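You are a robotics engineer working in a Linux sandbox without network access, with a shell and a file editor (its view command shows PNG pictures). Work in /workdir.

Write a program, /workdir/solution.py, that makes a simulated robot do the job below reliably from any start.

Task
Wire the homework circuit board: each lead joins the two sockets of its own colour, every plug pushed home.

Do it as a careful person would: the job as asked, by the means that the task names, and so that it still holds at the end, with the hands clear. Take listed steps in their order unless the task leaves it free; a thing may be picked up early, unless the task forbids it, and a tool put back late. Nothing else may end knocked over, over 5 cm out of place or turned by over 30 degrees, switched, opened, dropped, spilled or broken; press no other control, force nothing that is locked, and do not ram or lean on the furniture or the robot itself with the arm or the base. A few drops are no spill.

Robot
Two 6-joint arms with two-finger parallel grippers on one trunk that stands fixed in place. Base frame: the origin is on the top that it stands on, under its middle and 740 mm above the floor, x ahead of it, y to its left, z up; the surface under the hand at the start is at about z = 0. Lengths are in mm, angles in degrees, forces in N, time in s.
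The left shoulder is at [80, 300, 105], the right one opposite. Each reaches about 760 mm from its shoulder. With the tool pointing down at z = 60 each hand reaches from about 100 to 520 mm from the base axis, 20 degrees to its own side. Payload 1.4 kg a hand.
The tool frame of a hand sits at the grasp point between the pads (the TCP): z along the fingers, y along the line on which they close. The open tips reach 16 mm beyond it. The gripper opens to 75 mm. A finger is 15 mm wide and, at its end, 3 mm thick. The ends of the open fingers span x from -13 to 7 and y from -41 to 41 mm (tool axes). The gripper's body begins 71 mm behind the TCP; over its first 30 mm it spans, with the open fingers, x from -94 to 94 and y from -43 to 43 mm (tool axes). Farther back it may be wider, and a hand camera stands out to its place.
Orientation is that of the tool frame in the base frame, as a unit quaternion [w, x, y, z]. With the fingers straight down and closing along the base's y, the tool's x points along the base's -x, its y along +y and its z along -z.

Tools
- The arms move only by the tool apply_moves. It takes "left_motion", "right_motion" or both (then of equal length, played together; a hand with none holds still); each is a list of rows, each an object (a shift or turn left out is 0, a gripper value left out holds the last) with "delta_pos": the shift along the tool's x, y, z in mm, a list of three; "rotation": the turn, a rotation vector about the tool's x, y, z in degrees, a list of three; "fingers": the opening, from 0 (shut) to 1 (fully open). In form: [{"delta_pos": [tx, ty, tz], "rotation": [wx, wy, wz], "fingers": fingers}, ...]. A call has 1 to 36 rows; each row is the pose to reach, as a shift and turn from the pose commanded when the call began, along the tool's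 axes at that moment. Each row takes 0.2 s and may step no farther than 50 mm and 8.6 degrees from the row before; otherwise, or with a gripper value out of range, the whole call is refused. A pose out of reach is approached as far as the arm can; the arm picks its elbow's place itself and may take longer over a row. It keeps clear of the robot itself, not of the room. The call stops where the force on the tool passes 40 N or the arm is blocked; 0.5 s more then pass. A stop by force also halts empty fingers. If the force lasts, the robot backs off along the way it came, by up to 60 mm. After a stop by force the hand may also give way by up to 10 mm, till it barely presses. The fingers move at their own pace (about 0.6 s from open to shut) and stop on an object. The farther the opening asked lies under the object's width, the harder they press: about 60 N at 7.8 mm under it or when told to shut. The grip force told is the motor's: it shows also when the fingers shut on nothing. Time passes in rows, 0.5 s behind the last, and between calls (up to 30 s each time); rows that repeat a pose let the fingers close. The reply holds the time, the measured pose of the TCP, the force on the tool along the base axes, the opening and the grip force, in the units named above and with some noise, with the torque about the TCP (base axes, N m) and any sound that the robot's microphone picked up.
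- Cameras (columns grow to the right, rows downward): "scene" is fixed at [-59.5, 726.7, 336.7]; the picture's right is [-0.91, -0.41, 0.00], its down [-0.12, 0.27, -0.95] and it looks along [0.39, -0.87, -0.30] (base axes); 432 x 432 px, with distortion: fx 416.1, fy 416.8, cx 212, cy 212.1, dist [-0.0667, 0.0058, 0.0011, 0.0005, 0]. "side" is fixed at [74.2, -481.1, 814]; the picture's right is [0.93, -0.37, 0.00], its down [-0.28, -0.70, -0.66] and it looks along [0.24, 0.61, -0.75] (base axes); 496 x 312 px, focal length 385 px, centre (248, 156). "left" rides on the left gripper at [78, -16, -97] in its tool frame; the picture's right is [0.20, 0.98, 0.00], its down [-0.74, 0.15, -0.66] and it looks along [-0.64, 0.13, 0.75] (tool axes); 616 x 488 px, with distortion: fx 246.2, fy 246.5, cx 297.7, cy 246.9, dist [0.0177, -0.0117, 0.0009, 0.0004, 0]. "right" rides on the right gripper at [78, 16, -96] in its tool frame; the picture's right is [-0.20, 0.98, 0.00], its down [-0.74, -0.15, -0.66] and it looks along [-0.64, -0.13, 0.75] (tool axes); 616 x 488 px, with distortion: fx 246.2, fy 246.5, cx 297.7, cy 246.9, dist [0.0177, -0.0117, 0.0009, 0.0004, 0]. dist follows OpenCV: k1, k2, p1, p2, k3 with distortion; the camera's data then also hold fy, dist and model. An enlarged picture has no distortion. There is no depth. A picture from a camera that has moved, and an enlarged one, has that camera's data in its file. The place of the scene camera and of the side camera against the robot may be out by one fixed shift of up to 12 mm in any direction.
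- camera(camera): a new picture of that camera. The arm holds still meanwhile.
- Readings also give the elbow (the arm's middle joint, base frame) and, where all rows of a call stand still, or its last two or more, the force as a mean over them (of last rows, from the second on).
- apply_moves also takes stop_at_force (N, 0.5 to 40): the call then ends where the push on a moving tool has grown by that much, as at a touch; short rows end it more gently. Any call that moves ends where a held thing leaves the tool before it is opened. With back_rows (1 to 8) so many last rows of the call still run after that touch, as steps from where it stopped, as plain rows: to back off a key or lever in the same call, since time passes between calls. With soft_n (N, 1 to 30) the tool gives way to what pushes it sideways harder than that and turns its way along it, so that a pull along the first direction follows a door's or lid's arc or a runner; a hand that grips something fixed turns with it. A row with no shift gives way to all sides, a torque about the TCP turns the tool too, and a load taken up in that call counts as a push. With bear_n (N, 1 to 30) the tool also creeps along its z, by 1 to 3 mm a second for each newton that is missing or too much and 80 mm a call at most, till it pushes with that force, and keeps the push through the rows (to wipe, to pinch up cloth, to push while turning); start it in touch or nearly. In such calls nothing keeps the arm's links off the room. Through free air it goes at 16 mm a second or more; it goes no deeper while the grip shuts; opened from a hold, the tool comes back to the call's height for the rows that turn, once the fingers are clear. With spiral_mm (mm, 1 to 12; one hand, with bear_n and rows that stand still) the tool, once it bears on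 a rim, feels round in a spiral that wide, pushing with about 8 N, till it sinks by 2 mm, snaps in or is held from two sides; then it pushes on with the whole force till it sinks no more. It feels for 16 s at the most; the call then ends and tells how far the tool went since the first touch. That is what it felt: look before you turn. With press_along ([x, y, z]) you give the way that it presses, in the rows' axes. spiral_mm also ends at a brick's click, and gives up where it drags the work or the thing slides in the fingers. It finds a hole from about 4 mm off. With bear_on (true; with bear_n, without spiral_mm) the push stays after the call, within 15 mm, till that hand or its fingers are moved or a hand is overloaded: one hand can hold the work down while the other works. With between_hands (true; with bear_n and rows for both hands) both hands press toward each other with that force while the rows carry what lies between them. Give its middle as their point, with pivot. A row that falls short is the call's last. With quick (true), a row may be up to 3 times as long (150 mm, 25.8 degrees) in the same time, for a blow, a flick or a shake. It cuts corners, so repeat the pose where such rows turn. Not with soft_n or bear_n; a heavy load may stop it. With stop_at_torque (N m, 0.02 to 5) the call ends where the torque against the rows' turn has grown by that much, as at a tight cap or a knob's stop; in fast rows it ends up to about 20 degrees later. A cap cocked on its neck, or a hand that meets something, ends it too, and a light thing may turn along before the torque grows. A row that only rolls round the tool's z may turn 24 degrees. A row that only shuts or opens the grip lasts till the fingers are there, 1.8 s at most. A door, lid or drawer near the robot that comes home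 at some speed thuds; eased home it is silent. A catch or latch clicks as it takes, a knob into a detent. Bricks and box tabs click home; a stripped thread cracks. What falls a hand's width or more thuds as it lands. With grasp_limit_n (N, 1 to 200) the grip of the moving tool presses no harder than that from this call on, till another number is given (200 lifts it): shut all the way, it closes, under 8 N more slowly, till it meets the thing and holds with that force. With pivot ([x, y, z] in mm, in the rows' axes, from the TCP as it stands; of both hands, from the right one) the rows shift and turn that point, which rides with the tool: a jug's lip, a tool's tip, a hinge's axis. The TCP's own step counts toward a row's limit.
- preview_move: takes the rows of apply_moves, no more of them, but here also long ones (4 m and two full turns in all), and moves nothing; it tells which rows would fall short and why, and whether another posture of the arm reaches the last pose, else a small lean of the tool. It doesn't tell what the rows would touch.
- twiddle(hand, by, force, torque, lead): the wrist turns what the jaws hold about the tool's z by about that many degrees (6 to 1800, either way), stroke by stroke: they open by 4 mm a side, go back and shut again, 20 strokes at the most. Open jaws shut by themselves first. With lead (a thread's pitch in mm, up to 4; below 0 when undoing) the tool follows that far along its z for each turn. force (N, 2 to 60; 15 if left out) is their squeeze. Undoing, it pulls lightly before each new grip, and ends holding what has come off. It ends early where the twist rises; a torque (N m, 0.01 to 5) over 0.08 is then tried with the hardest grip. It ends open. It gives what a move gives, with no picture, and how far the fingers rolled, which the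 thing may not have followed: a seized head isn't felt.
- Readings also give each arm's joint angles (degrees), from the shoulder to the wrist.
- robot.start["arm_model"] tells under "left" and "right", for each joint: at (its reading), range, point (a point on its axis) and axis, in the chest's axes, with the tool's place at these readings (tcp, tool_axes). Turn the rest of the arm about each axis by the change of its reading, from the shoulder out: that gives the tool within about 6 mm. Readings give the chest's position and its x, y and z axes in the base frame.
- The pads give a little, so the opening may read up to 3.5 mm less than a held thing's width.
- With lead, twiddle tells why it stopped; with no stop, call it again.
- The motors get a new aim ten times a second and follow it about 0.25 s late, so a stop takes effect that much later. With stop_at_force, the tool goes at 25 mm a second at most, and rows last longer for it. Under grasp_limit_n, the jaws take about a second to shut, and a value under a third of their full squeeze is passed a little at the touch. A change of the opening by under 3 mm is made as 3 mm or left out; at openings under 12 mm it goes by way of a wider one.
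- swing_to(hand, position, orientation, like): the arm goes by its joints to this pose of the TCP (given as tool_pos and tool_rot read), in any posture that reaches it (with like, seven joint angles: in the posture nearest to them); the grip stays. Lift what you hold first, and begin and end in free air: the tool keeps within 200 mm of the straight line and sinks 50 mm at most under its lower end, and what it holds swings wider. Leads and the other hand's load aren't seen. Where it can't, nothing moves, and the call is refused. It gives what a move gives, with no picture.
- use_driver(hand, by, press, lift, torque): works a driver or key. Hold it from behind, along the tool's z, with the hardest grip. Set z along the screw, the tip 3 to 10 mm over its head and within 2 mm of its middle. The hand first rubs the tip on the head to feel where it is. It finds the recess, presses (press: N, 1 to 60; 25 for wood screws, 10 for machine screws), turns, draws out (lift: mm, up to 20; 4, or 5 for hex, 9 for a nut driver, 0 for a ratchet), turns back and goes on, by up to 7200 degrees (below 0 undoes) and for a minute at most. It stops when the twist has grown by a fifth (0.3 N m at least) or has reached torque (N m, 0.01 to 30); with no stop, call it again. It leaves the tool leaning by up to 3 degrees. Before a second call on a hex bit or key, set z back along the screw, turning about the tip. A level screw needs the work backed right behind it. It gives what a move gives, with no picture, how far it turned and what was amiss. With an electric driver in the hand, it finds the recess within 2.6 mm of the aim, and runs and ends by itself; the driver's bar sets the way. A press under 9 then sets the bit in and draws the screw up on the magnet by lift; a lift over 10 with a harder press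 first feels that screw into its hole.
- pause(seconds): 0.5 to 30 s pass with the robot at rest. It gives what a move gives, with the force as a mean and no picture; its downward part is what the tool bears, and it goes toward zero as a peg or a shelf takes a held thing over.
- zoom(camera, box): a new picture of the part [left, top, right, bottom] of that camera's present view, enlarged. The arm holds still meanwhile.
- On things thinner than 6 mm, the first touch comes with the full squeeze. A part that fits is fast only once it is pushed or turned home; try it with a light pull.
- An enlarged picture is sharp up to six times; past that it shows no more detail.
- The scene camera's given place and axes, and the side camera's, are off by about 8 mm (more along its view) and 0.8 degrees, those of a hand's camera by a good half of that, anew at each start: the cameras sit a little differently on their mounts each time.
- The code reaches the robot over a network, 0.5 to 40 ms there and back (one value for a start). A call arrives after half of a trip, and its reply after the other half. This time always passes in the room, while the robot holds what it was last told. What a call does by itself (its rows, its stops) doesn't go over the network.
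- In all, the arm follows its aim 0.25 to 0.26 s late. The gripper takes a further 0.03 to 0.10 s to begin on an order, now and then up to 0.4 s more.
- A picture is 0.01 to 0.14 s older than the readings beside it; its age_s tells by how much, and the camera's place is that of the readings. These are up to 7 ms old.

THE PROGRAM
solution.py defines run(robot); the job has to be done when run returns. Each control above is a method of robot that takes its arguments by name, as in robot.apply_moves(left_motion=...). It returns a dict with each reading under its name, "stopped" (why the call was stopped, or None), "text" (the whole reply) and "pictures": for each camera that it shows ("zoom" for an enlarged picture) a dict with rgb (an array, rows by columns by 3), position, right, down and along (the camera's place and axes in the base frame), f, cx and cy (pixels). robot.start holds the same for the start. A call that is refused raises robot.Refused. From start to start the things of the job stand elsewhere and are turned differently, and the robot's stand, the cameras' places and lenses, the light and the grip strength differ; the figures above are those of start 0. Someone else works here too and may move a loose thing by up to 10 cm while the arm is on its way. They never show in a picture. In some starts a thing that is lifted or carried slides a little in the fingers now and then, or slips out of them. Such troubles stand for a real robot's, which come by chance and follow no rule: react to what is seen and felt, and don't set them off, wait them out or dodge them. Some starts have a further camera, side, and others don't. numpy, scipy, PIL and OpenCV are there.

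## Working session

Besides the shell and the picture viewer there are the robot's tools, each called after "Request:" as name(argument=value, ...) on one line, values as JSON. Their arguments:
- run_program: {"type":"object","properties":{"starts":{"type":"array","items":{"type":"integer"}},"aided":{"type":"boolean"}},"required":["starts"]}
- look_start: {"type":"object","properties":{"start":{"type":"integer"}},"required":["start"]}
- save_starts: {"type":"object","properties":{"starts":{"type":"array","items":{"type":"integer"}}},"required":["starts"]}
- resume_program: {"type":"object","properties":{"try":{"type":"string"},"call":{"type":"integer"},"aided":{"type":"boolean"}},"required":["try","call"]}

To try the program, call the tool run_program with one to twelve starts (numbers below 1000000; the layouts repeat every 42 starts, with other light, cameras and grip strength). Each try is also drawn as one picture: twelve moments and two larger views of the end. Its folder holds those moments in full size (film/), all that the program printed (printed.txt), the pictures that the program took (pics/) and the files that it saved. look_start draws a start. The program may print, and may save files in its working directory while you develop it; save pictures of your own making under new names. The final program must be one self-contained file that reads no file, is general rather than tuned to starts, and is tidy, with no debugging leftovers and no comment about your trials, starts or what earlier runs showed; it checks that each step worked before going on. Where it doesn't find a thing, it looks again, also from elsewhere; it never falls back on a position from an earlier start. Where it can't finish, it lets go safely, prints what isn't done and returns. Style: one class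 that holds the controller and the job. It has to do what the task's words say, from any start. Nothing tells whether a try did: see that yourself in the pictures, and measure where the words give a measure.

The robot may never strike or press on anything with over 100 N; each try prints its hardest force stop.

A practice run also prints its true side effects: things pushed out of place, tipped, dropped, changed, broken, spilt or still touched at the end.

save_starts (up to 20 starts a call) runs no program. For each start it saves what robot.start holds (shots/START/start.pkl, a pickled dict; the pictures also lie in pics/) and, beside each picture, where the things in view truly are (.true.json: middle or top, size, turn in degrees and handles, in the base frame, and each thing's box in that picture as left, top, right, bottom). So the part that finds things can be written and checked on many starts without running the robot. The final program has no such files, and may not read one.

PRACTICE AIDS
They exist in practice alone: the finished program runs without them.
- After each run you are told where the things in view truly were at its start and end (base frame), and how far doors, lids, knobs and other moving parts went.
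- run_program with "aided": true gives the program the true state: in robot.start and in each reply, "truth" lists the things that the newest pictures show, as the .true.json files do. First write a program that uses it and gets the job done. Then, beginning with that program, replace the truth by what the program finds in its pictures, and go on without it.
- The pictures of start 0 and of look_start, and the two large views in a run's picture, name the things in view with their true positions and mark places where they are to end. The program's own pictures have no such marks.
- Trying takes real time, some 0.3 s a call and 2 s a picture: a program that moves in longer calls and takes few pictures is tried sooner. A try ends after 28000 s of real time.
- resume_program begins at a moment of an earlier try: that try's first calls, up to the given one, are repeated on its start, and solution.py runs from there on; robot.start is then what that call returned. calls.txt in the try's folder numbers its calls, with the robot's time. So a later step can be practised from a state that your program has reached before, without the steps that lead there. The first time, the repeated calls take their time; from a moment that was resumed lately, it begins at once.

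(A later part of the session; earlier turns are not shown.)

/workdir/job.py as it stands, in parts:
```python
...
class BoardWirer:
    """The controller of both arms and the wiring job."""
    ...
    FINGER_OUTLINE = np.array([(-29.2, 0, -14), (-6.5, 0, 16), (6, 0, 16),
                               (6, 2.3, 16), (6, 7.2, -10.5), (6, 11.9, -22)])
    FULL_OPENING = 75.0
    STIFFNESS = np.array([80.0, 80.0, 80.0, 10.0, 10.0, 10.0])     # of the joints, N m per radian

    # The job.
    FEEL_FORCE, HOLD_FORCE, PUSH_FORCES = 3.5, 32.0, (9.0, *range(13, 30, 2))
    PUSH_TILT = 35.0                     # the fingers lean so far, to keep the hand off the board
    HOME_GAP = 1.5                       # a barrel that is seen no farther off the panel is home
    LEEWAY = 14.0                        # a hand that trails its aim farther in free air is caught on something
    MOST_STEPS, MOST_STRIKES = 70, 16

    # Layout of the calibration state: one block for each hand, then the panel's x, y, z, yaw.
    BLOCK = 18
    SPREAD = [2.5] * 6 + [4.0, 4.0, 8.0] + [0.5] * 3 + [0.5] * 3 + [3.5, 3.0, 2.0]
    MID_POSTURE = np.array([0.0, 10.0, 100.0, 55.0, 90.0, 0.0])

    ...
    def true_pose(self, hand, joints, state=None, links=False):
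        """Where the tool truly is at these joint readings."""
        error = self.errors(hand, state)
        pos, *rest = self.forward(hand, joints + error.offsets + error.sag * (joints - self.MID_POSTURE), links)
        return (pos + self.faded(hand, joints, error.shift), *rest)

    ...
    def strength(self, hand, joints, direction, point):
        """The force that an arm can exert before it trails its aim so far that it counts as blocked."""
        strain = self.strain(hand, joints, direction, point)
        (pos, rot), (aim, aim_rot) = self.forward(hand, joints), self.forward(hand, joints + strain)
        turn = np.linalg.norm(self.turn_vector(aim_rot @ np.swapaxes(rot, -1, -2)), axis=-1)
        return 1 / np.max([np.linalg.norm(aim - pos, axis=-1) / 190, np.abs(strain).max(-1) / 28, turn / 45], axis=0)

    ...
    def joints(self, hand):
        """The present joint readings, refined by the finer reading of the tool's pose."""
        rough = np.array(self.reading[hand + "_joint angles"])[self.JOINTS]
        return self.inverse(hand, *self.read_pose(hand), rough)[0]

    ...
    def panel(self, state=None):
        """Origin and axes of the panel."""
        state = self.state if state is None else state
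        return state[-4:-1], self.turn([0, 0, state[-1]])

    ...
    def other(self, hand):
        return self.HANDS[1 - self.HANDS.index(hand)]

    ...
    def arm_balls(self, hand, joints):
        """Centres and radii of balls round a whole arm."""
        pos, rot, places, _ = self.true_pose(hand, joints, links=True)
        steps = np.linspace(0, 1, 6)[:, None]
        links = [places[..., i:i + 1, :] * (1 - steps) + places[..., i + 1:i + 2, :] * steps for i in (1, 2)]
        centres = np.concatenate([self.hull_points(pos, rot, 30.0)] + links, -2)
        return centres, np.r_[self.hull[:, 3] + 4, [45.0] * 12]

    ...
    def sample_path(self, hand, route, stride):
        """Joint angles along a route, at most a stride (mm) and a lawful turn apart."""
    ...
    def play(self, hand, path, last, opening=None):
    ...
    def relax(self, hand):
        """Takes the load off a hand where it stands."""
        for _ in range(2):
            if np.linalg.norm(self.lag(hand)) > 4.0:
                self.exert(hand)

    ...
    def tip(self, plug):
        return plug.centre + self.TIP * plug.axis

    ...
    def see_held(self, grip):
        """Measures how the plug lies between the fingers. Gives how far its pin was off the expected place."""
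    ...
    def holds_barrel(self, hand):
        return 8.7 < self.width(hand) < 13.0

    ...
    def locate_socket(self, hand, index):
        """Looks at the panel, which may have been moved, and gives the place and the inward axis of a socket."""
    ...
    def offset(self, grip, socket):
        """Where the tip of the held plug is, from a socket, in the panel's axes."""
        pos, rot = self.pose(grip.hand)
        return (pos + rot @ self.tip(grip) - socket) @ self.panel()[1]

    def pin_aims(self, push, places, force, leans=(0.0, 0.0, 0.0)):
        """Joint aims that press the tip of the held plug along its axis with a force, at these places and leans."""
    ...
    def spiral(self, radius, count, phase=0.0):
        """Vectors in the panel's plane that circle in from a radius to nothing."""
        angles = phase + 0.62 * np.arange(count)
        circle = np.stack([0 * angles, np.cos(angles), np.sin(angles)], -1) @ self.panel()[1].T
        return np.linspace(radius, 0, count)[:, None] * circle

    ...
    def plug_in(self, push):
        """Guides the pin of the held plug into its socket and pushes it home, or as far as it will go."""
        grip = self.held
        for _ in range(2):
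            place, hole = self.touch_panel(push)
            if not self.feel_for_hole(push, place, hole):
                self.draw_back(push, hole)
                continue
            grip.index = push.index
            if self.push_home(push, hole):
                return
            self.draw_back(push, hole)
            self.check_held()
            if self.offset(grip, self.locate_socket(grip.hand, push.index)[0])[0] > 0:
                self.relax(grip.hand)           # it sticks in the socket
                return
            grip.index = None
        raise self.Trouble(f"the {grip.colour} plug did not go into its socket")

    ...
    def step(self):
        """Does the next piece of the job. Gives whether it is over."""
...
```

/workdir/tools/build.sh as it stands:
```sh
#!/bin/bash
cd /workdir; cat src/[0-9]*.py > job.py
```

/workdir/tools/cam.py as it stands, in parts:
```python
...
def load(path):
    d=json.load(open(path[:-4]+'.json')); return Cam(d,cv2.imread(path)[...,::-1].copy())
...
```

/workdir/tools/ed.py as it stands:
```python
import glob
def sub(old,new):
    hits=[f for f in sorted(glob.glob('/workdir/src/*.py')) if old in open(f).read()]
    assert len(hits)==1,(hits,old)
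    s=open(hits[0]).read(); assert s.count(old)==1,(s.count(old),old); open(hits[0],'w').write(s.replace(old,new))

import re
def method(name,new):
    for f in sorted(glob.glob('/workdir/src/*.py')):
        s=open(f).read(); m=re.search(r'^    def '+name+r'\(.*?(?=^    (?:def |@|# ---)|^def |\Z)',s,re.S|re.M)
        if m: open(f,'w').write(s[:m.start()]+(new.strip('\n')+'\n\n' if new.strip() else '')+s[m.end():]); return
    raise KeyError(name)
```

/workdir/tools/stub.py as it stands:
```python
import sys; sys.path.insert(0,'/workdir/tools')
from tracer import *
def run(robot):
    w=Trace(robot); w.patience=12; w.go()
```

```bash
cd /workdir; cat > /tmp/gaps2.py <<'EOF'
import re,glob,numpy as np
rows=[]
for f in sorted(glob.glob('runs/0[2-6]*_start*/trace.txt')):
    if int(f[5:8])<27: continue
    last=None; tips=[]; snapline=''
    for l in open(f):
        m=re.search(r'tip (\w+) \[\s*(-?[\d.]+)\s+(-?[\d.]+)\s+(-?[\d.]+).*F \[\s*(-?[\d.]+).*lag (\d+)',l)
        if m: tips.append([float(m[i]) for i in (2,3,4,5,6)])
        if 'snap' in l and 'reply' in l: snapline=l.strip()
        m=re.search(r'pushed (\w+) snap (\w+) at (\d+)',l)
        if m and m[2]=='True': last=(int(m[3]),*tips[-2],*tips[-1])
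        m=re.search(r'CHECK (\d) gap (-?[\d.]+)',l)
        if m and last: rows.append((float(m[2]),*last)); last=None
R=np.array(rows); print(len(R)); print(snapline)
print(np.unique(R[:,0],return_counts=True))
for F in (9,13,17):
  for lo,hi in ((-2,-.6),(-.6,-.3),(-.3,.1),(.1,.4),(.4,2)):
    s=R[(R[:,0]>lo)&(R[:,0]<=hi)&(R[:,1]==F)]
    if len(s): print(F,lo,hi,len(s),'loaded %.1f relaxed %.1f back %.2f±%.2f'%(s[:,2].mean(),s[:,7].mean(),(s[:,2]-s[:,7]).mean(),(s[:,2]-s[:,7]).std()),'Fload %.1f Frel %.1f dz %.1f lag %.1f'%(s[:,5].mean(),s[:,10].mean(),(s[:,9]-s[:,4]).mean(),s[:,11].mean()))
EOF
python /tmp/gaps2.py
```

```text
504

(array([-1.2, -1. , -0.8, -0.5, -0.2,  0. ,  0.2,  0.5,  0.8,  1. ,  1.2]), array([  1,  42, 160, 218,  33,  13,  12,  10,  12,   2,   1]))
9 -2 -0.6 77 loaded 17.0 relaxed 14.3 back 2.73±0.58 Fload -9.7 Frel -0.4 dz -1.1 lag 2.7
9 -0.6 -0.3 96 loaded 17.2 relaxed 14.6 back 2.61±0.73 Fload -9.6 Frel 0.0 dz -1.0 lag 2.6
9 -0.3 0.1 28 loaded 16.8 relaxed 14.2 back 2.54±0.66 Fload -9.8 Frel 0.1 dz -1.0 lag 2.4
9 0.1 0.4 7 loaded 16.7 relaxed 13.8 back 2.90±0.83 Fload -9.7 Frel 0.3 dz -0.8 lag 2.3
9 0.4 2 16 loaded 16.4 relaxed 13.5 back 2.86±0.82 Fload -9.2 Frel 0.1 dz -1.1 lag 2.6
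13 -2 -0.6 105 loaded 18.4 relaxed 14.7 back 3.70±0.91 Fload -11.3 Frel -0.4 dz -1.6 lag 2.4
13 -0.6 -0.3 102 loaded 18.5 relaxed 14.7 back 3.80±1.12 Fload -11.6 Frel -0.1 dz -1.5 lag 2.6
13 -0.3 0.1 15 loaded 18.3 relaxed 14.0 back 4.29±1.56 Fload -11.5 Frel -0.5 dz -1.2 lag 2.1
13 0.1 0.4 3 loaded 17.5 relaxed 13.7 back 3.73±0.68 Fload -11.0 Frel -0.7 dz -1.7 lag 2.7
13 0.4 2 9 loaded 17.6 relaxed 13.2 back 4.38±1.09 Fload -10.7 Frel -0.3 dz -1.1 lag 2.7
17 -2 -0.6 18 loaded 19.8 relaxed 14.6 back 5.19±1.32 Fload -15.3 Frel -0.4 dz -1.8 lag 1.2
17 -0.6 -0.3 17 loaded 21.0 relaxed 15.1 back 5.94±1.76 Fload -15.1 Frel -0.6 dz -1.6 lag 0.9
17 -0.3 0.1 2 loaded 23.8 relaxed 19.6 back 4.10±0.60 Fload -12.5 Frel 0.0 dz -2.4 lag 1.0
17 0.1 0.4 2 loaded 28.5 relaxed 23.2 back 5.25±1.35 Fload -12.0 Frel 0.0 dz -2.2 lag 0.5
```

```bash
cd /workdir; cat > /tmp/gaps3.py <<'EOF'
import re,glob,numpy as np
d=[]
for f in sorted(glob.glob('runs/0[2-6]*_start*/trace.txt')):
    if int(f[5:8])<27: continue
    g={}
    for l in open(f):
        m=re.search(r'CHECK (\d) gap (\S+)',l)
        if m: g.setdefault(m[1],[]).append(None if m[2]=='None' else float(m[2]))
    for k,v in g.items():
        if len(v)>1:
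            if v[0] is not None and v[1] is not None: d.append(v[1]-v[0])
            if any(x is None or x>0.3 for x in v[1:]) and (v[0] is not None and v[0]<0.1): print(f[5:-10],k,v)
print(np.unique(np.round(np.array(d)*4)/4,return_counts=True))
EOF
python /tmp/gaps3.py
```

```text
027_start0 7 [-1.0, 0.5]
027_start0 5 [-1.0, 0.5]
038_start65 3 [-0.5, 0.5]
038_start71 7 [0.0, 1.0]
041_start85 7 [0.0, 0.5]
(array([-1.5 , -1.25, -1.  , -0.75, -0.5 , -0.25,  0.  ,  0.25,  0.5 ,
        0.75,  1.  ,  1.25,  1.5 ]), array([  1,   2,   2,   1,  12,  79, 259, 101,  20,   4,   4,   1,   2]))
```

```bash
cd /workdir; python - <<'EOF'
import sys; sys.path.insert(0,'tools')
from ed import *
method('push_home','''    def wobble(self, push, place, force):
        """Presses the held plug toward a place with a force, rocking it a little against the friction."""
        hand, aims = self.held.hand, self.pin_aims(push, place, force, self.spiral(2.5, 16, force))
        lead_in = self.sample_path(hand, [self.aims[hand], aims[0]], 12.0)
        self.play(hand, np.vstack([lead_in, aims]), self.aims[hand])

    def push_home(self, push, hole):
        """Pushes the held plug in, harder step by step. Gives whether it went home."""
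        grip, hand, full = self.held, self.held.hand, self.TIP - self.FRONT
        home = hole + self.panel()[1] @ np.r_[full, self.offset(grip, hole)[1:]]
        most = self.strength(hand, self.joints(hand), grip.axis, self.tip(grip))
        self.clicked, depth = False, np.inf
        for force in self.PUSH_FORCES:
            self.wobble(push, home, min(force, most))
            before, depth = depth, self.offset(grip, hole)[0]
            board_slid = depth > full + 0.35 * force + 1.5
            enough = board_slid or force > most or np.linalg.norm(self.reading[hand + "_ft_force"]) > 30
            if enough or self.clicked or depth > before + 7.0:
                break
        if not enough:                  # the snap comes a little before the barrel meets the panel
            self.wobble(push, home, min(force + 1.5, most))
        self.relax(hand)
        if self.clicked:
            return True
        self.see_held(grip)
        miss = self.offset(grip, self.locate_socket(hand, push.index)[0]) - (full, 0, 0)
        return self.holds_barrel(hand) and (np.abs(miss) < (7, 4, 5)).all()
''')
sub("HOME_GAP = 1.5 ","HOME_GAP = 0.6 ")
EOF
bash tools/build.sh; diff runs/job_062.py job.py; cp tools/stub.py solution.py
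```

```text
54c54
<     HOME_GAP = 1.5                       # a barrel that is seen no farther off the panel is home
---
>     HOME_GAP = 0.6                       # a barrel that is seen no farther off the panel is home
1710a1711,1716
>     def wobble(self, push, place, force):
>         """Presses the held plug toward a place with a force, rocking it a little against the friction."""
>         hand, aims = self.held.hand, self.pin_aims(push, place, force, self.spiral(2.5, 16, force))
>         lead_in = self.sample_path(hand, [self.aims[hand], aims[0]], 12.0)
>         self.play(hand, np.vstack([lead_in, aims]), self.aims[hand])
> 
1712c1718
<         """Pushes the held plug in with a slight wobble, harder step by step. Gives whether it went home."""
---
>         """Pushes the held plug in, harder step by step. Gives whether it went home."""
1718,1720c1724
<             aims = self.pin_aims(push, home, min(force, most), self.spiral(2.5, 16, force))
<             lead_in = self.sample_path(hand, [self.aims[hand], aims[0]], 12.0)
<             self.play(hand, np.vstack([lead_in, aims]), self.aims[hand])
---
>             self.wobble(push, home, min(force, most))
1722,1723c1726,1728
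<             gave_way = depth > min(full + 0.35 * force + 1.5, before + 7.0)
<             if self.clicked or gave_way or force > most or np.linalg.norm(self.reading[hand + "_ft_force"]) > 30:
---
>             board_slid = depth > full + 0.35 * force + 1.5
>             enough = board_slid or force > most or np.linalg.norm(self.reading[hand + "_ft_force"]) > 30
>             if enough or self.clicked or depth > before + 7.0:
1724a1730,1731
>         if not enough:                  # the snap comes a little before the barrel meets the panel
>             self.wobble(push, home, min(force + 1.5, most))
```

Request:
run_program(starts=[37,148,157,163,129,133], aided=true)

```text
start 37: the program ran to its end; ended at 1108 s after 781 calls; force stops 0; side effects: none; picture: runs/065_start37/film.png
truly, at the start (base frame, mm): yellow test lead middle [131.0, 35.0, 5.0]; yellow banana plug middle [105.0, 162.0, 6.0], turned 0.0 degrees; yellow banana plug middle [146.0, 162.0, 6.0], turned 0.0 degrees; blue test lead middle [189.0, 36.0, 5.0]; blue banana plug middle [171.0, 162.0, 6.0], turned 0.0 degrees; blue banana plug middle [213.0, 162.0, 7.0], turned 5.0 degrees; red test lead middle [267.0, -277.0, 5.0]; red banana plug middle [150.0, -264.0, 6.0], turned 74.0 degrees; red banana plug middle [162.0, -225.0, 6.0], turned 74.0 degrees; black test lead middle [212.0, 129.0, 4.0]; black banana plug middle [251.0, 244.0, 6.0], turned -29.0 degrees; black banana plug middle [286.0, 224.0, 6.0], turned -29.0 degrees; homework circuit board middle [402.0, 39.0, 62.0], turned -94.0 degrees; yellow fish t-shirt middle [376.0, 578.0, 32.0], its own corners (two of the hem, then the upper outer ends) [[358.0, 569.0, 21.0], [379.0, 563.0, 1.0], [395.0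, 638.0, 1.0], [400.0, 473.0, 8.0]], the middle of its top edge [438.0, 574.0, 1.0], 19% lying open
truly, at the end (base frame, mm): yellow test lead middle [233.0, 80.0, 27.0]; yellow banana plug middle [355.0, 185.0, 45.0], turned -92.0 degrees; yellow banana plug middle [345.0, -20.0, 45.0], turned -92.0 degrees; blue test lead middle [258.0, 41.0, 23.0]; blue banana plug middle [343.0, -61.0, 45.0], turned -92.0 degrees; blue banana plug middle [353.0, 144.0, 45.0], turned -92.0 degrees; red test lead middle [245.0, 64.0, 21.0]; red banana plug middle [347.0, 21.0, 45.0], turned 87.0 degrees; red banana plug middle [351.0, 103.0, 45.0], turned -93.0 degrees; black test lead middle [234.0, -14.0, 22.0]; black banana plug middle [349.0, 62.0, 45.0], turned -93.0 degrees; black banana plug middle [341.0, -102.0, 45.0], turned 85.0 degrees; yellow fish t-shirt middle [376.0, 578.0, 32.0], its own corners (two of the hem, then the upper outer ends) [[358.0, 569.0, 21.0], [379.0, 563.0, 1.0], [395.0, 638.0, 1.0], [400.0, 473.0, 8.0]], the middle of its top edge [438.0, 574.0, 1.0], 19% lying open; homework circuit board middle [408.0, 38.0, 62.0], turned -93.0 degrees
the left hand was stopped in row 4 (left hand): the held thing left the tool; the commanded pose is now the measured one
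seated [0, 1, 2, 3, 4, 5, 6, 7] calls 781 real 2230 s

start 148: the program ran to its end; ended at 996 s after 725 calls; force stops 0; side effects: none; picture: runs/065_start148/film.png
truly, at the start (base frame, mm): yellow test lead middle [203.0, 133.0, 5.0]; yellow banana plug middle [150.0, 252.0, 6.0], turned 10.0 degrees; yellow banana plug middle [190.0, 259.0, 6.0], turned 11.0 degrees; blue test lead middle [245.0, 86.0, 4.0]; blue banana plug middle [223.0, 212.0, 6.0], turned 0.0 degrees; blue banana plug middle [263.0, 212.0, 6.0], turned 0.0 degrees; red test lead middle [278.0, -160.0, 5.0]; red banana plug middle [163.0, -186.0, 6.0], turned 94.0 degrees; red banana plug middle [161.0, -146.0, 6.0], turned 93.0 degrees; black test lead middle [365.0, 133.0, 3.0]; black banana plug middle [305.0, 238.0, 6.0], turned 22.0 degrees; black banana plug middle [342.0, 253.0, 6.0], turned 22.0 degrees; homework circuit board middle [445.0, 163.0, 63.0], turned -86.0 degrees; yellow fish t-shirt middle [426.0, 628.0, 32.0], its own corners (two of the hem, then the upper outer ends) [[408.0, 619.0, 21.0], [429.0, 613.0, 1.0], [445.0, 688.0, 1.0], [450.0, 523.0, 8.0]], the middle of its top edge [488.0, 624.0, 1.0], 19% lying open
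truly, at the end (base frame, mm): yellow test lead middle [270.0, 183.0, 33.0]; yellow banana plug middle [375.0, 302.0, 45.0], turned -86.0 degrees; yellow banana plug middle [388.0, 98.0, 45.0], turned -86.0 degrees; blue test lead middle [276.0, 144.0, 27.0]; blue banana plug middle [378.0, 261.0, 45.0], turned 93.0 degrees; blue banana plug middle [390.0, 57.0, 45.0], turned 93.0 degrees; red test lead middle [279.0, 177.0, 19.0]; red banana plug middle [385.0, 139.0, 45.0], turned 93.0 degrees; red banana plug middle [380.0, 221.0, 45.0], turned -87.0 degrees; black test lead middle [284.0, 87.0, 32.0]; black banana plug middle [383.0, 180.0, 45.0], turned -87.0 degrees; black banana plug middle [392.0, 16.0, 45.0], turned -87.0 degrees; yellow fish t-shirt middle [426.0, 628.0, 32.0], its own corners (two of the hem, then the upper outer ends) [[408.0, 619.0, 21.0], [429.0, 613.0, 1.0], [445.0, 688.0, 1.0], [450.0, 523.0, 8.0]], the middle of its top edge [488.0, 624.0, 1.0], 19% lying open; homework circuit board middle [444.0, 163.0, 62.0], turned -87.0 degrees
the red plug is not where it was seen
seated [0, 1, 2, 3, 4, 5, 6, 7] calls 725 real 2004 s

start 157: the program ran to its end; ended at 1250 s after 867 calls; force stops 0; side effects: none; picture: runs/065_start157/film.png
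truly, at the start (base frame, mm): yellow test lead middle [153.0, 99.0, 6.0]; yellow banana plug middle [150.0, 226.0, 6.0], turned -5.0 degrees; yellow banana plug middle [190.0, 222.0, 6.0], turned -6.0 degrees; blue test lead middle [237.0, 86.0, 4.0]; blue banana plug middle [221.0, 212.0, 6.0], turned 0.0 degrees; blue banana plug middle [262.0, 212.0, 6.0], turned 0.0 degrees; red test lead middle [308.0, -141.0, 5.0]; red banana plug middle [217.0, -214.0, 6.0], turned 119.0 degrees; red banana plug middle [197.0, -179.0, 6.0], turned 119.0 degrees; black test lead middle [303.0, 94.0, 4.0]; black banana plug middle [290.0, 212.0, 6.0], turned 0.0 degrees; black banana plug middle [331.0, 212.0, 6.0], turned 0.0 degrees; homework circuit board middle [442.0, 170.0, 62.0], turned -100.0 degrees; yellow fish t-shirt middle [426.0, 628.0, 32.0], its own corners (two of the hem, then the upper outer ends) [[408.0, 619.0, 21.0], [429.0, 613.0, 1.0], [445.0, 688.0, 1.0], [450.0, 523.0, 8.0]], the middle of its top edge [488.0, 624.0, 1.0], 19% lying open
truly, at the end (base frame, mm): yellow test lead middle [278.0, 214.0, 28.0]; yellow banana plug middle [408.0, 321.0, 45.0], turned -100.0 degrees; yellow banana plug middle [372.0, 120.0, 45.0], turned -100.0 degrees; blue test lead middle [306.0, 202.0, 26.0]; blue banana plug middle [364.0, 79.0, 45.0], turned -100.0 degrees; blue banana plug middle [401.0, 281.0, 45.0], turned -100.0 degrees; red test lead middle [328.0, 205.0, 32.0]; red banana plug middle [379.0, 160.0, 45.0], turned -102.0 degrees; red banana plug middle [394.0, 241.0, 45.0], turned -100.0 degrees; black test lead middle [265.0, 132.0, 20.0]; black banana plug middle [386.0, 200.0, 45.0], turned -98.0 degrees; black banana plug middle [357.0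, 39.0, 45.0], turned -99.0 degrees; yellow fish t-shirt middle [426.0, 628.0, 32.0], its own corners (two of the hem, then the upper outer ends) [[408.0, 619.0, 21.0], [429.0, 613.0, 1.0], [445.0, 688.0, 1.0], [450.0, 523.0, 8.0]], the middle of its top edge [488.0, 624.0, 1.0], 19% lying open; homework circuit board middle [442.0, 170.0, 62.0], turned -100.0 degrees
the black plug is not where it was seen
the black plug cannot be pushed in as it is held
the fingers did not close on the yellow plug
seated [0, 1, 2, 3, 4, 5, 6, 7] calls 867 real 2576 s

start 163: the program ran to its end; ended at 1287 s after 900 calls; force stops 1, the hardest at 40 N; side effects: none; picture: runs/065_start163/film.png
truly, at the start (base frame, mm): yellow test lead middle [131.0, 35.0, 5.0]; yellow banana plug middle [105.0, 162.0, 6.0], turned 0.0 degrees; yellow banana plug middle [146.0, 162.0, 6.0], turned 0.0 degrees; blue test lead middle [189.0, 36.0, 5.0]; blue banana plug middle [171.0, 162.0, 6.0], turned 0.0 degrees; blue banana plug middle [213.0, 162.0, 7.0], turned 5.0 degrees; red test lead middle [267.0, -277.0, 5.0]; red banana plug middle [150.0, -264.0, 6.0], turned 74.0 degrees; red banana plug middle [162.0, -225.0, 6.0], turned 74.0 degrees; black test lead middle [212.0, 129.0, 4.0]; black banana plug middle [251.0, 244.0, 6.0], turned -29.0 degrees; black banana plug middle [286.0, 224.0, 6.0], turned -29.0 degrees; homework circuit board middle [402.0, 39.0, 62.0], turned -94.0 degrees; yellow fish t-shirt middle [376.0, 578.0, 32.0], its own corners (two of the hem, then the upper outer ends) [[358.0, 569.0, 21.0], [379.0, 563.0, 1.0], [395.0, 638.0, 1.0], [400.0, 473.0, 8.0]], the middle of its top edge [438.0, 574.0, 1.0], 19% lying open
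truly, at the end (base frame, mm): yellow test lead middle [252.0, 85.0, 28.0]; yellow banana plug middle [379.0, 189.0, 45.0], turned -98.0 degrees; yellow banana plug middle [349.0, -14.0, 45.0], turned -98.0 degrees; blue test lead middle [250.0, 72.0, 25.0]; blue banana plug middle [343.0, -55.0, 45.0], turned 81.0 degrees; blue banana plug middle [373.0, 148.0, 45.0], turned 81.0 degrees; red test lead middle [341.0, 75.0, 51.0]; red banana plug middle [355.0, 27.0, 45.0], turned -96.0 degrees; red banana plug middle [367.0, 108.0, 45.0], turned -98.0 degrees; black test lead middle [255.0, -4.0, 24.0]; black banana plug middle [337.0, -95.0, 45.0], turned -98.0 degrees; black banana plug middle [361.0, 67.0, 45.0], turned -98.0 degrees; yellow fish t-shirt middle [376.0, 578.0, 32.0], its own corners (two of the hem, then the upper outer ends) [[358.0, 569.0, 21.0], [379.0, 563.0, 1.0], [395.0, 638.0, 1.0], [400.0, 473.0, 8.0]], the middle of its top edge [438.0, 574.0, 1.0], 19% lying open; homework circuit board middle [418.0, 38.0, 62.0], turned -98.0 degrees
the right hand was stopped in row 2 (right hand): the arm was blocked (forearm on the other arm); the commanded pose is now the measured one
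the left hand was stopped in row 2 (left hand): the arm was blocked (forearm on the other arm); the commanded pose is now the measured one
the left hand was stopped in row 1 (left hand): the arm was blocked (arm near the other arm); the commanded pose is now the measured one
the right hand was stopped in row 4 (right hand): the force on the tool passed its limit at 40 N (the readings are from after the stop); the commanded pose is now the measured one
something holds the right hand back
the yellow plug did not go into its socket
seated [0, 1, 2, 3, 4, 5, 6, 7] calls 900 real 3061 s

start 129: the program ran to its end; ended at 944 s after 657 calls; force stops 0; side effects: none; picture: runs/065_start129/film.png
truly, at the start (base frame, mm): yellow test lead middle [226.0, 56.0, 5.0]; yellow banana plug middle [201.0, 182.0, 6.0], turned 2.0 degrees; yellow banana plug middle [243.0, 184.0, 6.0], turned 2.0 degrees; blue test lead middle [272.0, 121.0, 5.0]; blue banana plug middle [290.0, 248.0, 6.0], turned -19.0 degrees; blue banana plug middle [327.0, 235.0, 6.0], turned -19.0 degrees; red test lead middle [381.0, -256.0, 5.0]; red banana plug middle [264.0, -263.0, 6.0], turned 84.0 degrees; red banana plug middle [269.0, -223.0, 6.0], turned 84.0 degrees; black test lead middle [354.0, 41.0, 3.0]; black banana plug middle [331.0, 158.0, 6.0], turned 4.0 degrees; black banana plug middle [372.0, 161.0, 6.0], turned 4.0 degrees; homework circuit board middle [476.0, 68.0, 62.0], turned -96.0 degrees; yellow fish t-shirt middle [476.0, 578.0, 32.0], its own corners (two of the hem, then the upper outer ends) [[458.0, 569.0, 21.0], [479.0, 563.0, 1.0], [495.0, 638.0, 1.0], [500.0, 473.0, 8.0]], the middle of its top edge [538.0, 574.0, 1.0], 19% lying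 open
truly, at the end (base frame, mm): yellow test lead middle [328.0, 114.0, 32.0]; yellow banana plug middle [411.0, 13.0, 45.0], turned -96.0 degrees; yellow banana plug middle [433.0, 217.0, 45.0], turned -96.0 degrees; blue test lead middle [342.0, 80.0, 23.0]; blue banana plug middle [429.0, 176.0, 45.0], turned -95.0 degrees; blue banana plug middle [407.0, -28.0, 45.0], turned 83.0 degrees; red test lead middle [392.0, 95.0, 62.0]; red banana plug middle [416.0, 54.0, 45.0], turned 83.0 degrees; red banana plug middle [424.0, 135.0, 45.0], turned -96.0 degrees; black test lead middle [323.0, 16.0, 24.0]; black banana plug middle [402.0, -69.0, 45.0], turned -96.0 degrees; black banana plug middle [420.0, 94.0, 45.0], turned -95.0 degrees; homework circuit board middle [477.0, 68.0, 62.0], turned -96.0 degrees
the right hand cannot reach [403.  97. 103.]
seated [0, 1, 2, 3, 4, 5, 6, 7] calls 657 real 2058 s

start 133: the program ran to its end; ended at 953 s after 677 calls; force stops 0; side effects: none; picture: runs/065_start133/film.png
truly, at the start (base frame, mm): yellow test lead middle [175.0, 85.0, 5.0]; yellow banana plug middle [153.0, 212.0, 6.0], turned 0.0 degrees; yellow banana plug middle [195.0, 212.0, 6.0], turned 0.0 degrees; blue test lead middle [250.0, 86.0, 4.0]; blue banana plug middle [223.0, 212.0, 6.0], turned 0.0 degrees; blue banana plug middle [264.0, 212.0, 6.0], turned 2.0 degrees; red test lead middle [254.0, -242.0, 5.0]; red banana plug middle [145.0, -199.0, 6.0], turned 59.0 degrees; red banana plug middle [166.0, -164.0, 6.0], turned 59.0 degrees; black test lead middle [293.0, 116.0, 4.0]; black banana plug middle [303.0, 236.0, 6.0], turned -14.0 degrees; black banana plug middle [342.0, 226.0, 6.0], turned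 -13.0 degrees; homework circuit board middle [458.0, 98.0, 62.0], turned -97.0 degrees; yellow fish t-shirt middle [426.0, 628.0, 32.0], its own corners (two of the hem, then the upper outer ends) [[408.0, 619.0, 21.0], [429.0, 613.0, 1.0], [445.0, 688.0, 1.0], [450.0, 523.0, 8.0]], the middle of its top edge [488.0, 624.0, 1.0], 19% lying open
truly, at the end (base frame, mm): yellow test lead middle [287.0, 150.0, 27.0]; yellow banana plug middle [416.0, 247.0, 45.0], turned -96.0 degrees; yellow banana plug middle [392.0, 44.0, 45.0], turned -96.0 degrees; blue test lead middle [308.0, 108.0, 25.0]; blue banana plug middle [387.0, 3.0, 45.0], turned -96.0 degrees; blue banana plug middle [411.0, 206.0, 45.0], turned 83.0 degrees; red test lead middle [299.0, 130.0, 33.0]; red banana plug middle [406.0, 166.0, 45.0], turned -97.0 degrees; red banana plug middle [397.0, 84.0, 45.0], turned -96.0 degrees; black test lead middle [302.0, 61.0, 26.0]; black banana plug middle [382.0, -38.0, 45.0], turned -96.0 degrees; black banana plug middle [402.0, 125.0, 45.0], turned -96.0 degrees; yellow fish t-shirt middle [426.0, 628.0, 32.0], its own corners (two of the hem, then the upper outer ends) [[408.0, 619.0, 21.0], [429.0, 613.0, 1.0], [445.0, 688.0, 1.0], [450.0, 523.0, 8.0]], the middle of its top edge [488.0, 624.0, 1.0], 19% lying open; homework circuit board middle [459.0, 97.0, 62.0], turned -97.0 degrees
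seated [0, 1, 2, 3, 4, 5, 6, 7] calls 677 real 1906 s
```

```bash
cd /workdir; cp runs/job_062.py solution.py; ls -d runs/06* | tail -7; for r in runs/065_start*; do echo == $r; grep -E "pushed" $r/trace.txt | awk '{printf "%s/%s ", $6,$8}'; echo; grep CHECK $r/trace.txt | awk '{printf "%s:%s ", $4,$6}'; echo; done
```

```text
runs/064_start148
runs/065_start129
runs/065_start133
runs/065_start148
runs/065_start157
runs/065_start163
runs/065_start37
== runs/065_start129
True/14 True/14 True/14 True/14 True/16 True/14 True/14 True/14 
7:-0.8 1:-0.5 6:-1.0 5:-1.0 0:-0.5 2:-0.5 4:-0.5 0:-0.5 1:-0.5 2:-0.5 3:-0.2 4:-0.8 5:-1.0 6:-1.2 7:-1.2 
== runs/065_start133
True/14 True/14 True/14 True/14 True/14 True/14 True/16 True/14 
3:-0.8 7:-1.0 6:-0.5 1:-0.5 5:-0.5 0:-0.8 4:-0.8 2:-0.8 0:-0.5 1:-0.5 2:-0.5 3:-0.8 4:-0.8 5:-0.2 6:-0.5 7:-0.5 
== runs/065_start148
True/14 True/14 True/14 True/14 True/14 True/10 True/10 True/10 
3:-0.5 7:-0.8 6:-0.5 1:-0.5 5:-0.8 0:-0.5 2:-0.5 4:-0.5 0:-0.5 1:-0.5 2:-0.5 3:-0.5 4:-0.5 5:-0.5 6:-0.5 7:-0.5 
== runs/065_start157
True/14 False/9 plug/be True/14 True/10 True/14 True/14 True/10 True/10 True/10 
7:-1.0 3:None 3:-0.8 6:-0.5 1:-0.5 5:-0.5 0:-0.8 2:-0.8 4:-0.8 0:-0.8 1:-0.8 2:-0.8 3:-0.5 4:-0.8 5:-0.5 6:-0.2 7:-0.5 
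== runs/065_start163
True/10 True/14 True/16 True/10 True/10 True/14 False/21 True/21 True/18 
3:-0.8 7:-0.8 1:-0.8 6:-0.8 5:-0.8 0:-0.8 2:2.2 2:2.5 2:2.8 2:-0.5 4:-0.5 0:-0.5 1:-0.5 2:-0.5 3:-0.5 4:0.0 5:-0.8 6:-0.5 7:-0.5 
== runs/065_start37
True/14 True/14 True/14 True/14 True/14 True/14 True/14 True/10 
7:-0.8 3:-0.5 1:-0.5 6:-0.5 5:-0.8 0:-0.5 2:-0.8 4:-0.5 0:-0.8 1:-0.8 2:-0.5 3:-0.8 4:-0.8 5:-0.5 6:-0.8 7:-0.8 
```

```bash
cd /workdir; n=$(grep -n "blocked" runs/065_start163/trace.txt | head -1 | cut -d: -f1); sed -n "$((n-28)),$((n+32))p" runs/065_start163/trace.txt | cut -c1-210; grep -l "other arm" runs/*/trace.txt runs/*/printed.txt
```

```text
[162 243s] STEP seated [3, 7]
[168 249s]   glide right lags [3. 4. 2. 2. 2. 3.] to [ 270. -403.  190.]
[170 252s] survey left [212. 159. 152.] yellow(146,157,78|1.06) blue(173,159,81|0.98) blue(215,156,84|0.86)
[171 252s]   inspect blue [173. 159.] -> [172.9 159.5   5.8] 81 score 1.15 sup 1.00 true [171.4 160.    6. ] 81 tilt 90
[172 252s]   inspect blue [215. 156.] -> [215.9 156.5   5.7] 83 score 1.17 sup 1.00 true [214.5 157.    6. ] 83 tilt 90
[172 252s] PLAN blue [216. 156.] right flip 0.0 skew 0.0 roll 0.0 tilt 35.0 ahead 11.2 open 25.0 cost 0.0 land None
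[176 267s]   inspect blue [216. 156.] -> [216.8 162.4   6.1] 83 score 1.18 sup 1.00 true [214.5 157.    6. ] 83 tilt 90
[178 268s]   low look [214.9 157.    9.5] 82 edge 0.68
[181 271s]   touch right off [ 1.   1.3 -0. ] F [-0.7, 0.2, -1.1]
[183 274s]   shut 11.4/9 11.0/24 True
[186 278s]   picked w 10.8 51.6 held [-2.1  0.  14.4]
[187 278s]   held change along -0.4 up -1.1 side 0.2 pitch 0.2 tip 1.1 looks 1
[192 285s]   glide right lags [3. 4. 4. 4. 5.] to [248. -54.  86.]
[193 285s]   held change along -0.0 up -0.0 side 0.0 pitch -0.1 tip 0.1 looks 2
[194 285s]   socket moved [ 0.5  0.1 -0.2] vs filtered [ 0.3  0.1 -0.2] lean [ 0.1 -0.3]
[194 285s]   push 6 roll 0.0 holder [20. 88. 36.] hd 15 tilt 60 force 32 cost 3.2
[196 290s]   socket moved [ 0.1  0.1 -0.1] vs filtered [ 0.2  0.1 -0.1] lean [ 0.  -0.3]
[200 294s]   touch left off [2.5 1.3 2.8] F [0.1, 0.9, -0.8]
[203 298s]   holding [17.9 84.4 26.9] F [0.1, 1.5, 28.8] turn [-0.4  2.  -1.2] 
[204 298s]     reply None {'the right forearm leant on something, up to 23 N': ''}
[205 301s]   held change along -0.0 up 0.1 side -0.0 pitch 0.3 tip 0.2 looks 3
[206 301s]   socket moved [-2.7  3.4  0.2] vs filtered [-0.3  0.2  0.2] lean [0. 0.]
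[207 301s]     reply None {'the right forearm leant on something, up to 32 N': '', 'hardest press of base, trunk or arm so far': '32 N'}
[208 303s]   held change along -0.0 up -0.0 side 0.0 pitch -0.0 tip 0.0 looks 4
[209 303s]   socket moved [-1.4  1.7  0.3] vs filtered [-0.2  0.1  0.3] lean [ 0.  -0.2]
[210 303s]     reply None {'the right forearm leant on something, up to 39 N': '', 'hardest press of base, trunk or arm so far': '38 N'}
[211 305s]   socket moved [0.3 0.5 0.4] vs filtered [-0.1  0.   0.4] lean [-0.1  0.1]
[211 305s]     tip touch [ -1.2 -10.7   5.4] axis [-0.9 -1. ] F [ 12. -15.   3.] lag 22
[212 305s]     reply stopped in row 2 (right hand): the arm was blocked (forearm on the other arm); the commanded pose is now the measured one {'the right forearm leant on something, up to 40 N': '', 'hardest p
[212 306s] TROUBLE the right hand was stopped in row 2 (right hand): the arm was blocked (forearm on the other arm); the commanded pose is now the measured one
[213 306s]     reply stopped in row 2 (left hand): the arm was blocked (forearm on the other arm); the commanded pose is now the measured one {'left hand out of reach, approached as far as the arm can': 'row 1 
[214 307s]     reply stopped in row 1 (left hand): the arm was blocked (arm near the other arm); the commanded pose is now the measured one {'hardest press of base, trunk or arm so far': '41 N'}
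[215 307s]     reply None {'right hand out of reach, approached as far as the arm can': 'row 1 (row 1: the arm would meet the other arm; short by 20.0 mm and 0.0 degrees)', 'hardest press of base, trunk or arm 
[216 308s]     reply stopped in row 4 (right hand): the force on the tool passed its limit at 40 N (the readings are from after the stop); the commanded pose is now the measured one {'hardest press of base, tru
[216 310s]   glide right lags [59.] to [306. -76.  23.]
[217 310s]     reply None {'hardest press of base, trunk or arm so far': '41 N'}
[218 311s]     reply None {'hardest press of base, trunk or arm so far': '41 N'}
[219 312s]     reply None {'hardest press of base, trunk or arm so far': '41 N'}
[219 313s]   glide right lags [5. 7. 8.] to [276. -72.  54.]
[220 313s]     reply None {'hardest press of base, trunk or arm so far': '41 N'}
[221 315s]     reply None {'hardest press of base, trunk or arm so far': '41 N'}
[222 315s]     reply None {'hardest press of base, trunk or arm so far': '41 N'}
[222 316s]   touch right off [5.2 1.4 4.6] F [1.6, 0.7, 1.2]
[223 316s]     reply None {'hardest press of base, trunk or arm so far': '41 N'}
[224 317s]     reply None {'hardest press of base, trunk or arm so far': '41 N'}
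[225 318s]     reply None {'left hand out of reach, approached as far as the arm can': 'row 2 (row 2: the arm would meet the other arm; short by 8.0 mm and 0.0 degrees)', 'hardest press of base, trunk or arm so
[225 319s]   glide left lags [290.] to [313. 125. 108.]
[226 319s]     reply None {'right hand out of reach, approached as far as the arm can': 'row 1 (row 1: the arm would meet the other arm; short by 26.0 mm and 0.0 degrees)', 'hardest press of base, trunk or arm 
[227 320s]     reply None {'hardest press of base, trunk or arm so far': '41 N'}
[227 321s]   glide right lags [53.] to [259. -74.  17.]
[227 321s] STEP seated [3, 7]
[228 321s]     reply None {'hardest press of base, trunk or arm so far': '41 N'}
[229 325s]     reply None {'hardest press of base, trunk or arm so far': '41 N'}
[230 326s]     reply None {'hardest press of base, trunk or arm so far': '41 N'}
[231 327s]     reply None {'hardest press of base, trunk or arm so far': '41 N'}
[231 328s]   glide right lags [12. 12. 12.] to [274. -75. 138.]
[232 328s] survey right [274. -75. 138.] red(169,-226,166|1.17) blue(301,-78,-6|1.11)
[233 328s]   inspect blue [301. -78.] -> [301.9 -77.6   5.7] -6 score 1.23 sup 1.00 true [307.  -77.4   6. ] 174 tilt 90
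[233 328s] PLAN blue [302. -78.] left flip 0.0 skew 0.0 roll 0.0 tilt 40.0 ahead 13.2 open 19.0 cost 4.6 land None
[234 328s]     reply None {'hardest press of base, trunk or arm so far': '41 N'}
[235 334s]     reply None {'hardest press of base, trunk or arm so far': '41 N'}
runs/019_start1/trace.txt
runs/027_start1/trace.txt
runs/027_start24/trace.txt
runs/054_start37/trace.txt
runs/065_start163/trace.txt
runs/065_start37/trace.txt
runs/065_start163/printed.txt
```

```bash
cd /workdir; for f in $(grep -l -E "leant|other arm|hardest press" runs/*/trace.txt); do echo "$f leant:$(grep -c leant $f) $(grep -o "so far': '[0-9]* N" $f | tail -1) $(grep -m1 -E 'leant|other arm' $f | cut -c1-220)"; done; ls runs/*/trace.txt | wc -l; grep -E "leant|other arm" runs/065_start163/trace.txt | cut -c1-12 | tr '\n' ' '; ls runs/065_start163/film; cat tools/offline.py | head -40
```

```text
runs/019_start1/trace.txt leant:0  [371 614s]     reply None {'right hand out of reach, approached as far as the arm can': 'row 1 (row 1: the arm would meet the other arm; short by 8.0 mm and 0.0 degrees)'}
runs/027_start1/trace.txt leant:0  [477 741s]     reply None {'right hand out of reach, approached as far as the arm can': 'row 3 (row 3: the arm would meet the other arm; short by 4.0 mm and 0.0 degrees)'}
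runs/027_start24/trace.txt leant:0  [162 238s]     reply None {'left hand out of reach, approached as far as the arm can': 'row 1 (row 1: the arm would meet the other arm; short by 41.0 mm and 0.0 degrees)'}
runs/054_start37/trace.txt leant:0  [205 298s]     reply None {'left hand out of reach, approached as far as the arm can': 'row 1 (row 1: the arm would meet the other arm; short by 4.0 mm and 0.0 degrees)'}
runs/065_start163/trace.txt leant:4 so far': '41 N [204 298s]     reply None {'the right forearm leant on something, up to 23 N': ''}
runs/065_start37/trace.txt leant:0  [238 335s]     reply None {'left hand out of reach, approached as far as the arm can': 'row 1 (row 1: the arm would meet the other arm; short by 6.0 mm and 0.0 degrees)'}
122
[204 298s]   [207 301s]   [210 303s]   [212 305s]   [212 306s] T [213 306s]   [214 307s]   [215 307s]   [225 318s]   [226 319s]   [336 469s]   [337 470s]   [338 470s]   00_0s.png
01_41s.png
02_82s.png
03_147s.png
04_212s.png
05_297s.png
06_420s.png
07_584s.png
08_764s.png
09_946s.png
10_1111s.png
11_1287s.png
"""replay saved pictures as views"""
import sys,glob,json,pickle,cv2,numpy as np
sys.path.insert(0,'/workdir'); sys.path.insert(0,'/workdir/tools')
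from types import SimpleNamespace
from job import BoardWirer
np.set_printoptions(precision=1,suppress=True,linewidth=170)
def wirer(start=0,cls=BoardWirer):
    st=pickle.load(open(f'/workdir/shots/{start}/start.pkl','rb'))
    return cls(SimpleNamespace(start=st))
def loadview(w,path,hand=None,opening=75.):
    d=json.load(open(path[:-4]+'.json')); hand=hand or ('left' if 'left' in path else 'right')
    place,axes=w.told_pose(d); rot=axes@w.mounts[hand][1].T; pos=place-rot@w.mounts[hand][0]
    v=SimpleNamespace(hand=hand,rgb=cv2.imread(path)[...,::-1].copy(),opening=opening,joints=w.inverse(hand,pos,rot)[0],
        lens=np.array([[d['f'],0,d['cx']],[0,d.get('fy',d['f']),d['cy']],[0,0,1.]]),dist=np.array(d.get('dist',np.zeros(5)),float),path=path)
    v.log=np.log(v.rgb.astype(np.float32)+8)
    return w.place_view(v)

def replay(run):
    """the views of a traced run, in order: gives (wirer, list of (record, path))"""
    start=int(run.split('start')[-1]); w=wirer(0)
    try: w=BoardWirer(SimpleNamespace(start=pickle.load(open(f'/workdir/runs/{run}/points.pkl','rb'))[0]['start']))
    except Exception: w=wirer(start)
    recs=pickle.load(open(f'/workdir/runs/{run}/views.pkl','rb'))
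    files=sorted((f for f in glob.glob(f'/workdir/runs/{run}/pics/*.png') if not f.split('/')[-1].startswith('000_')),key=lambda f:int(f.split('/')[-1].split('_')[0]))
    if int(run[:3])<22:
        for r in recs: r['state']=convert(w,r['state'])
    return w,{r['n']:(r,f) for r,f in zip(recs,files)}
def restore(w,rec,path):
    w.state=rec['state'].copy(); w.seated=set(rec['seated']); w.board_known=True
    v=loadview(w,path,rec['hand'],rec['opening']); v.joints=rec['joints']; w.place_view(v)
    w.joints=lambda h,rec=rec: rec['joints'] if h==rec['hand'] else rec['other']
    return v
def draw(w,v,im,c,a,col):
    P,_=w.silhouette(c,a,v.origin)
    for u in w.project(v,P): cv2.circle(im,(int(round(u[0])),int(round(u[1]))),2,col,-1)
    u=w.project(v,c+30*a); cv2.drawMarker(im,(int(u[0]),int(u[1])),col,cv2.MARKER_CROSS,12,1)

def convert(w,st):
    st=st.copy()
    for i,h in enumerate(w.HANDS): st[i*18+15:i*18+18]+=np.radians(st[i*18:i*18+6])@w.chains[h].levers
```

```bash
cd /workdir; cat > /tmp/armgap.py <<'EOF'
import sys; sys.path.insert(0,'/workdir/tools')
from offline import *
def detail(w,rec):
    w.state=rec['state']; h=rec['hand']; o=w.other(h)
    a,ra=w.arm_balls(h,rec['joints']); b,rb=w.arm_balls(o,rec['other'])
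    g=np.linalg.norm(a[:,None]-b,axis=-1)-ra[:,None]-rb; i,j=np.unravel_index(g.argmin(),g.shape)
    nm=lambda i: f'hull{w.hull[i,:3]}' if i<len(w.hull) else f'link{i-len(w.hull)}'
    return g.min(),f'{h} {nm(i)} {a[i].round()} - {o} {nm(j)} {b[j].round()}'
if __name__=='__main__':
  for a in sys.argv[1:]:
    run,ns=a.split(':'); recs=pickle.load(open(f'/workdir/runs/{run}/views.pkl','rb'))
    w=BoardWirer(SimpleNamespace(start=pickle.load(open(f'/workdir/runs/{run}/points.pkl','rb'))[0]['start']))
    lo,hi=map(int,ns.split('-'))
    for r in recs:
        if lo<=r['n']<=hi:
            print(run,r['n'],'%.0f %s'%detail(w,r)); 
            if '-v' in a or r['n']==205:
              for h,j in ((r['hand'],r['joints']),(w.other(r['hand']),r['other'])): print('   ',h,j,'\n',w.true_pose(h,j,links=True)[2].round().tolist())
EOF
python /tmp/armgap.py 065_start163:194-211 065_start163:330-340 027_start1:470-482 027_start24:155-166 054_start37:200-210 065_start37:232-242; grep -E "^\[33[3-9] " runs/065_start163/trace.txt | cut -c1-260
```

```text
065_start163 194 283 right hull[  84.   14. -103.] [156. -36. 181.] - left link2 [ 53. 297. 207.]
065_start163 196 61 right hull[-76.  32. -82.] [318. -28. 175.] - left hull[-12. -32. -82.] [311.  77. 199.]
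065_start163 205 54 right hull[-12.  32. -82.] [273. -31. 139.] - left hull[-12. -32. -82.] [296.  66. 138.]
    right [ 51.2   0.9 119.8  35.6 113.8  56.8] 
 [[60.0, -300.0, 64.0], [72.0, -284.0, 105.0], [75.0, -281.0, 369.0], [225.0, -91.0, 297.0], [264.0, -40.0, 243.0], [261.0, -70.0, 199.0]]
    left [ 50.2  -4.6 131.9  14.7 138.   45.4] 
 [[60.0, 300.0, 64.0], [73.0, 285.0, 105.0], [59.0, 301.0, 368.0], [208.0, 124.0, 267.0], [258.0, 66.0, 233.0], [267.0, 95.0, 190.0]]
065_start163 206 54 right hull[-12.  32. -82.] [273. -31. 139.] - left hull[-12. -32. -82.] [296.  66. 138.]
065_start163 208 58 right hull[-12.  32. -82.] [270. -30. 138.] - left hull[-12. -32. -82.] [292.  71. 137.]
065_start163 209 58 right hull[-12.  32. -82.] [270. -31. 138.] - left hull[-12. -32. -82.] [292.  71. 137.]
065_start163 211 65 right hull[-12.  32. -82.] [270. -29. 136.] - left hull[-12. -32. -82.] [293.  80. 136.]
065_start163 332 280 right hull[  84.   14. -103.] [151. -33. 170.] - left link2 [ 53. 297. 207.]
065_start163 333 280 right hull[  84.   14. -103.] [151. -33. 170.] - left link2 [ 53. 297. 207.]
065_start163 335 65 right hull[-76.  32. -82.] [313. -29. 177.] - left hull[-12. -32. -82.] [321.  80. 199.]
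027_start1 470 479 left hull[-12. -32. -82.] [195. 232. 233.] - right link3 [  43. -293.  259.]
027_start1 476 -1 right hull[-82.  30. -55.] [125. 300. 157.] - left link1 [ 66. 303. 156.]
027_start1 478 -7 right hull[-82.  30. -55.] [124. 304. 133.] - left link0 [ 78. 309. 105.]
027_start24 160 32 left hull[-12. -32. -82.] [  93. -207.  155.] - right link1 [  67. -303.  156.]
027_start24 165 35 right link0 [  79. -295.  105.] - left hull[ -8. -13. -47.] [  86. -198.  120.]
027_start24 166 35 right link0 [  79. -295.  105.] - left hull[ -8. -13. -47.] [  86. -198.  120.]
054_start37 200 285 right hull[  84.   14. -103.] [154. -39. 177.] - left link2 [ 53. 296. 207.]
054_start37 201 285 right hull[  84.   14. -103.] [154. -39. 177.] - left link2 [ 53. 296. 207.]
054_start37 203 64 right hull[-76.  32. -82.] [316. -31. 174.] - left hull[-12. -32. -82.] [316.  77. 198.]
065_start37 233 281 right hull[  84.   14. -103.] [156. -34. 182.] - left link2 [ 53. 296. 207.]
065_start37 234 281 right hull[  84.   14. -103.] [156. -34. 182.] - left link2 [ 53. 296. 207.]
065_start37 236 60 right hull[-76.  32. -82.] [318. -26. 176.] - left hull[-12. -32. -82.] [310.  78. 193.]
[333 464s]   socket moved [ 0.2  0.8 -0.4] vs filtered [ 0.3  0.1 -0.4] lean [ 0.1 -0.2]
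[333 464s]   push 6 roll 0.0 holder [20. 88. 36.] hd 15 tilt 60 force 32 cost 3.2
[334 464s]     reply None {'hardest press of base, trunk or arm so far': '41 N'}
[335 469s]   socket moved [ 0.1  0.1 -0.3] vs filtered [ 0.2  0.  -0.3] lean [ 0.1 -0.2]
[336 469s]     reply None {'left hand out of reach, approached as far as the arm can': 'row 2 (row 2: the arm would meet the other arm; short by 5.0 mm and 0.0 degrees)', 'hardest press of base, trunk or arm so far': '41 N'}
[337 470s]     reply None {'left hand out of reach, approached as far as the arm can': 'row 1 (row 1: the arm would meet the other arm; short by 6.0 mm and 0.0 degrees)', 'hardest press of base, trunk or arm so far': '41 N'}
[338 470s]     reply None {'left hand out of reach, approached as far as the arm can': 'row 1 (row 1: the arm would meet the other arm; short by 4.0 mm and 0.0 degrees)', 'hardest press of base, trunk or arm so far': '41 N'}
[339 471s]     reply None {'hardest press of base, trunk or arm so far': '41 N'}
[339 472s]   touch left off [ 0.9  3.8 77.7] F [-1.3, 2.1, -3.0]
```

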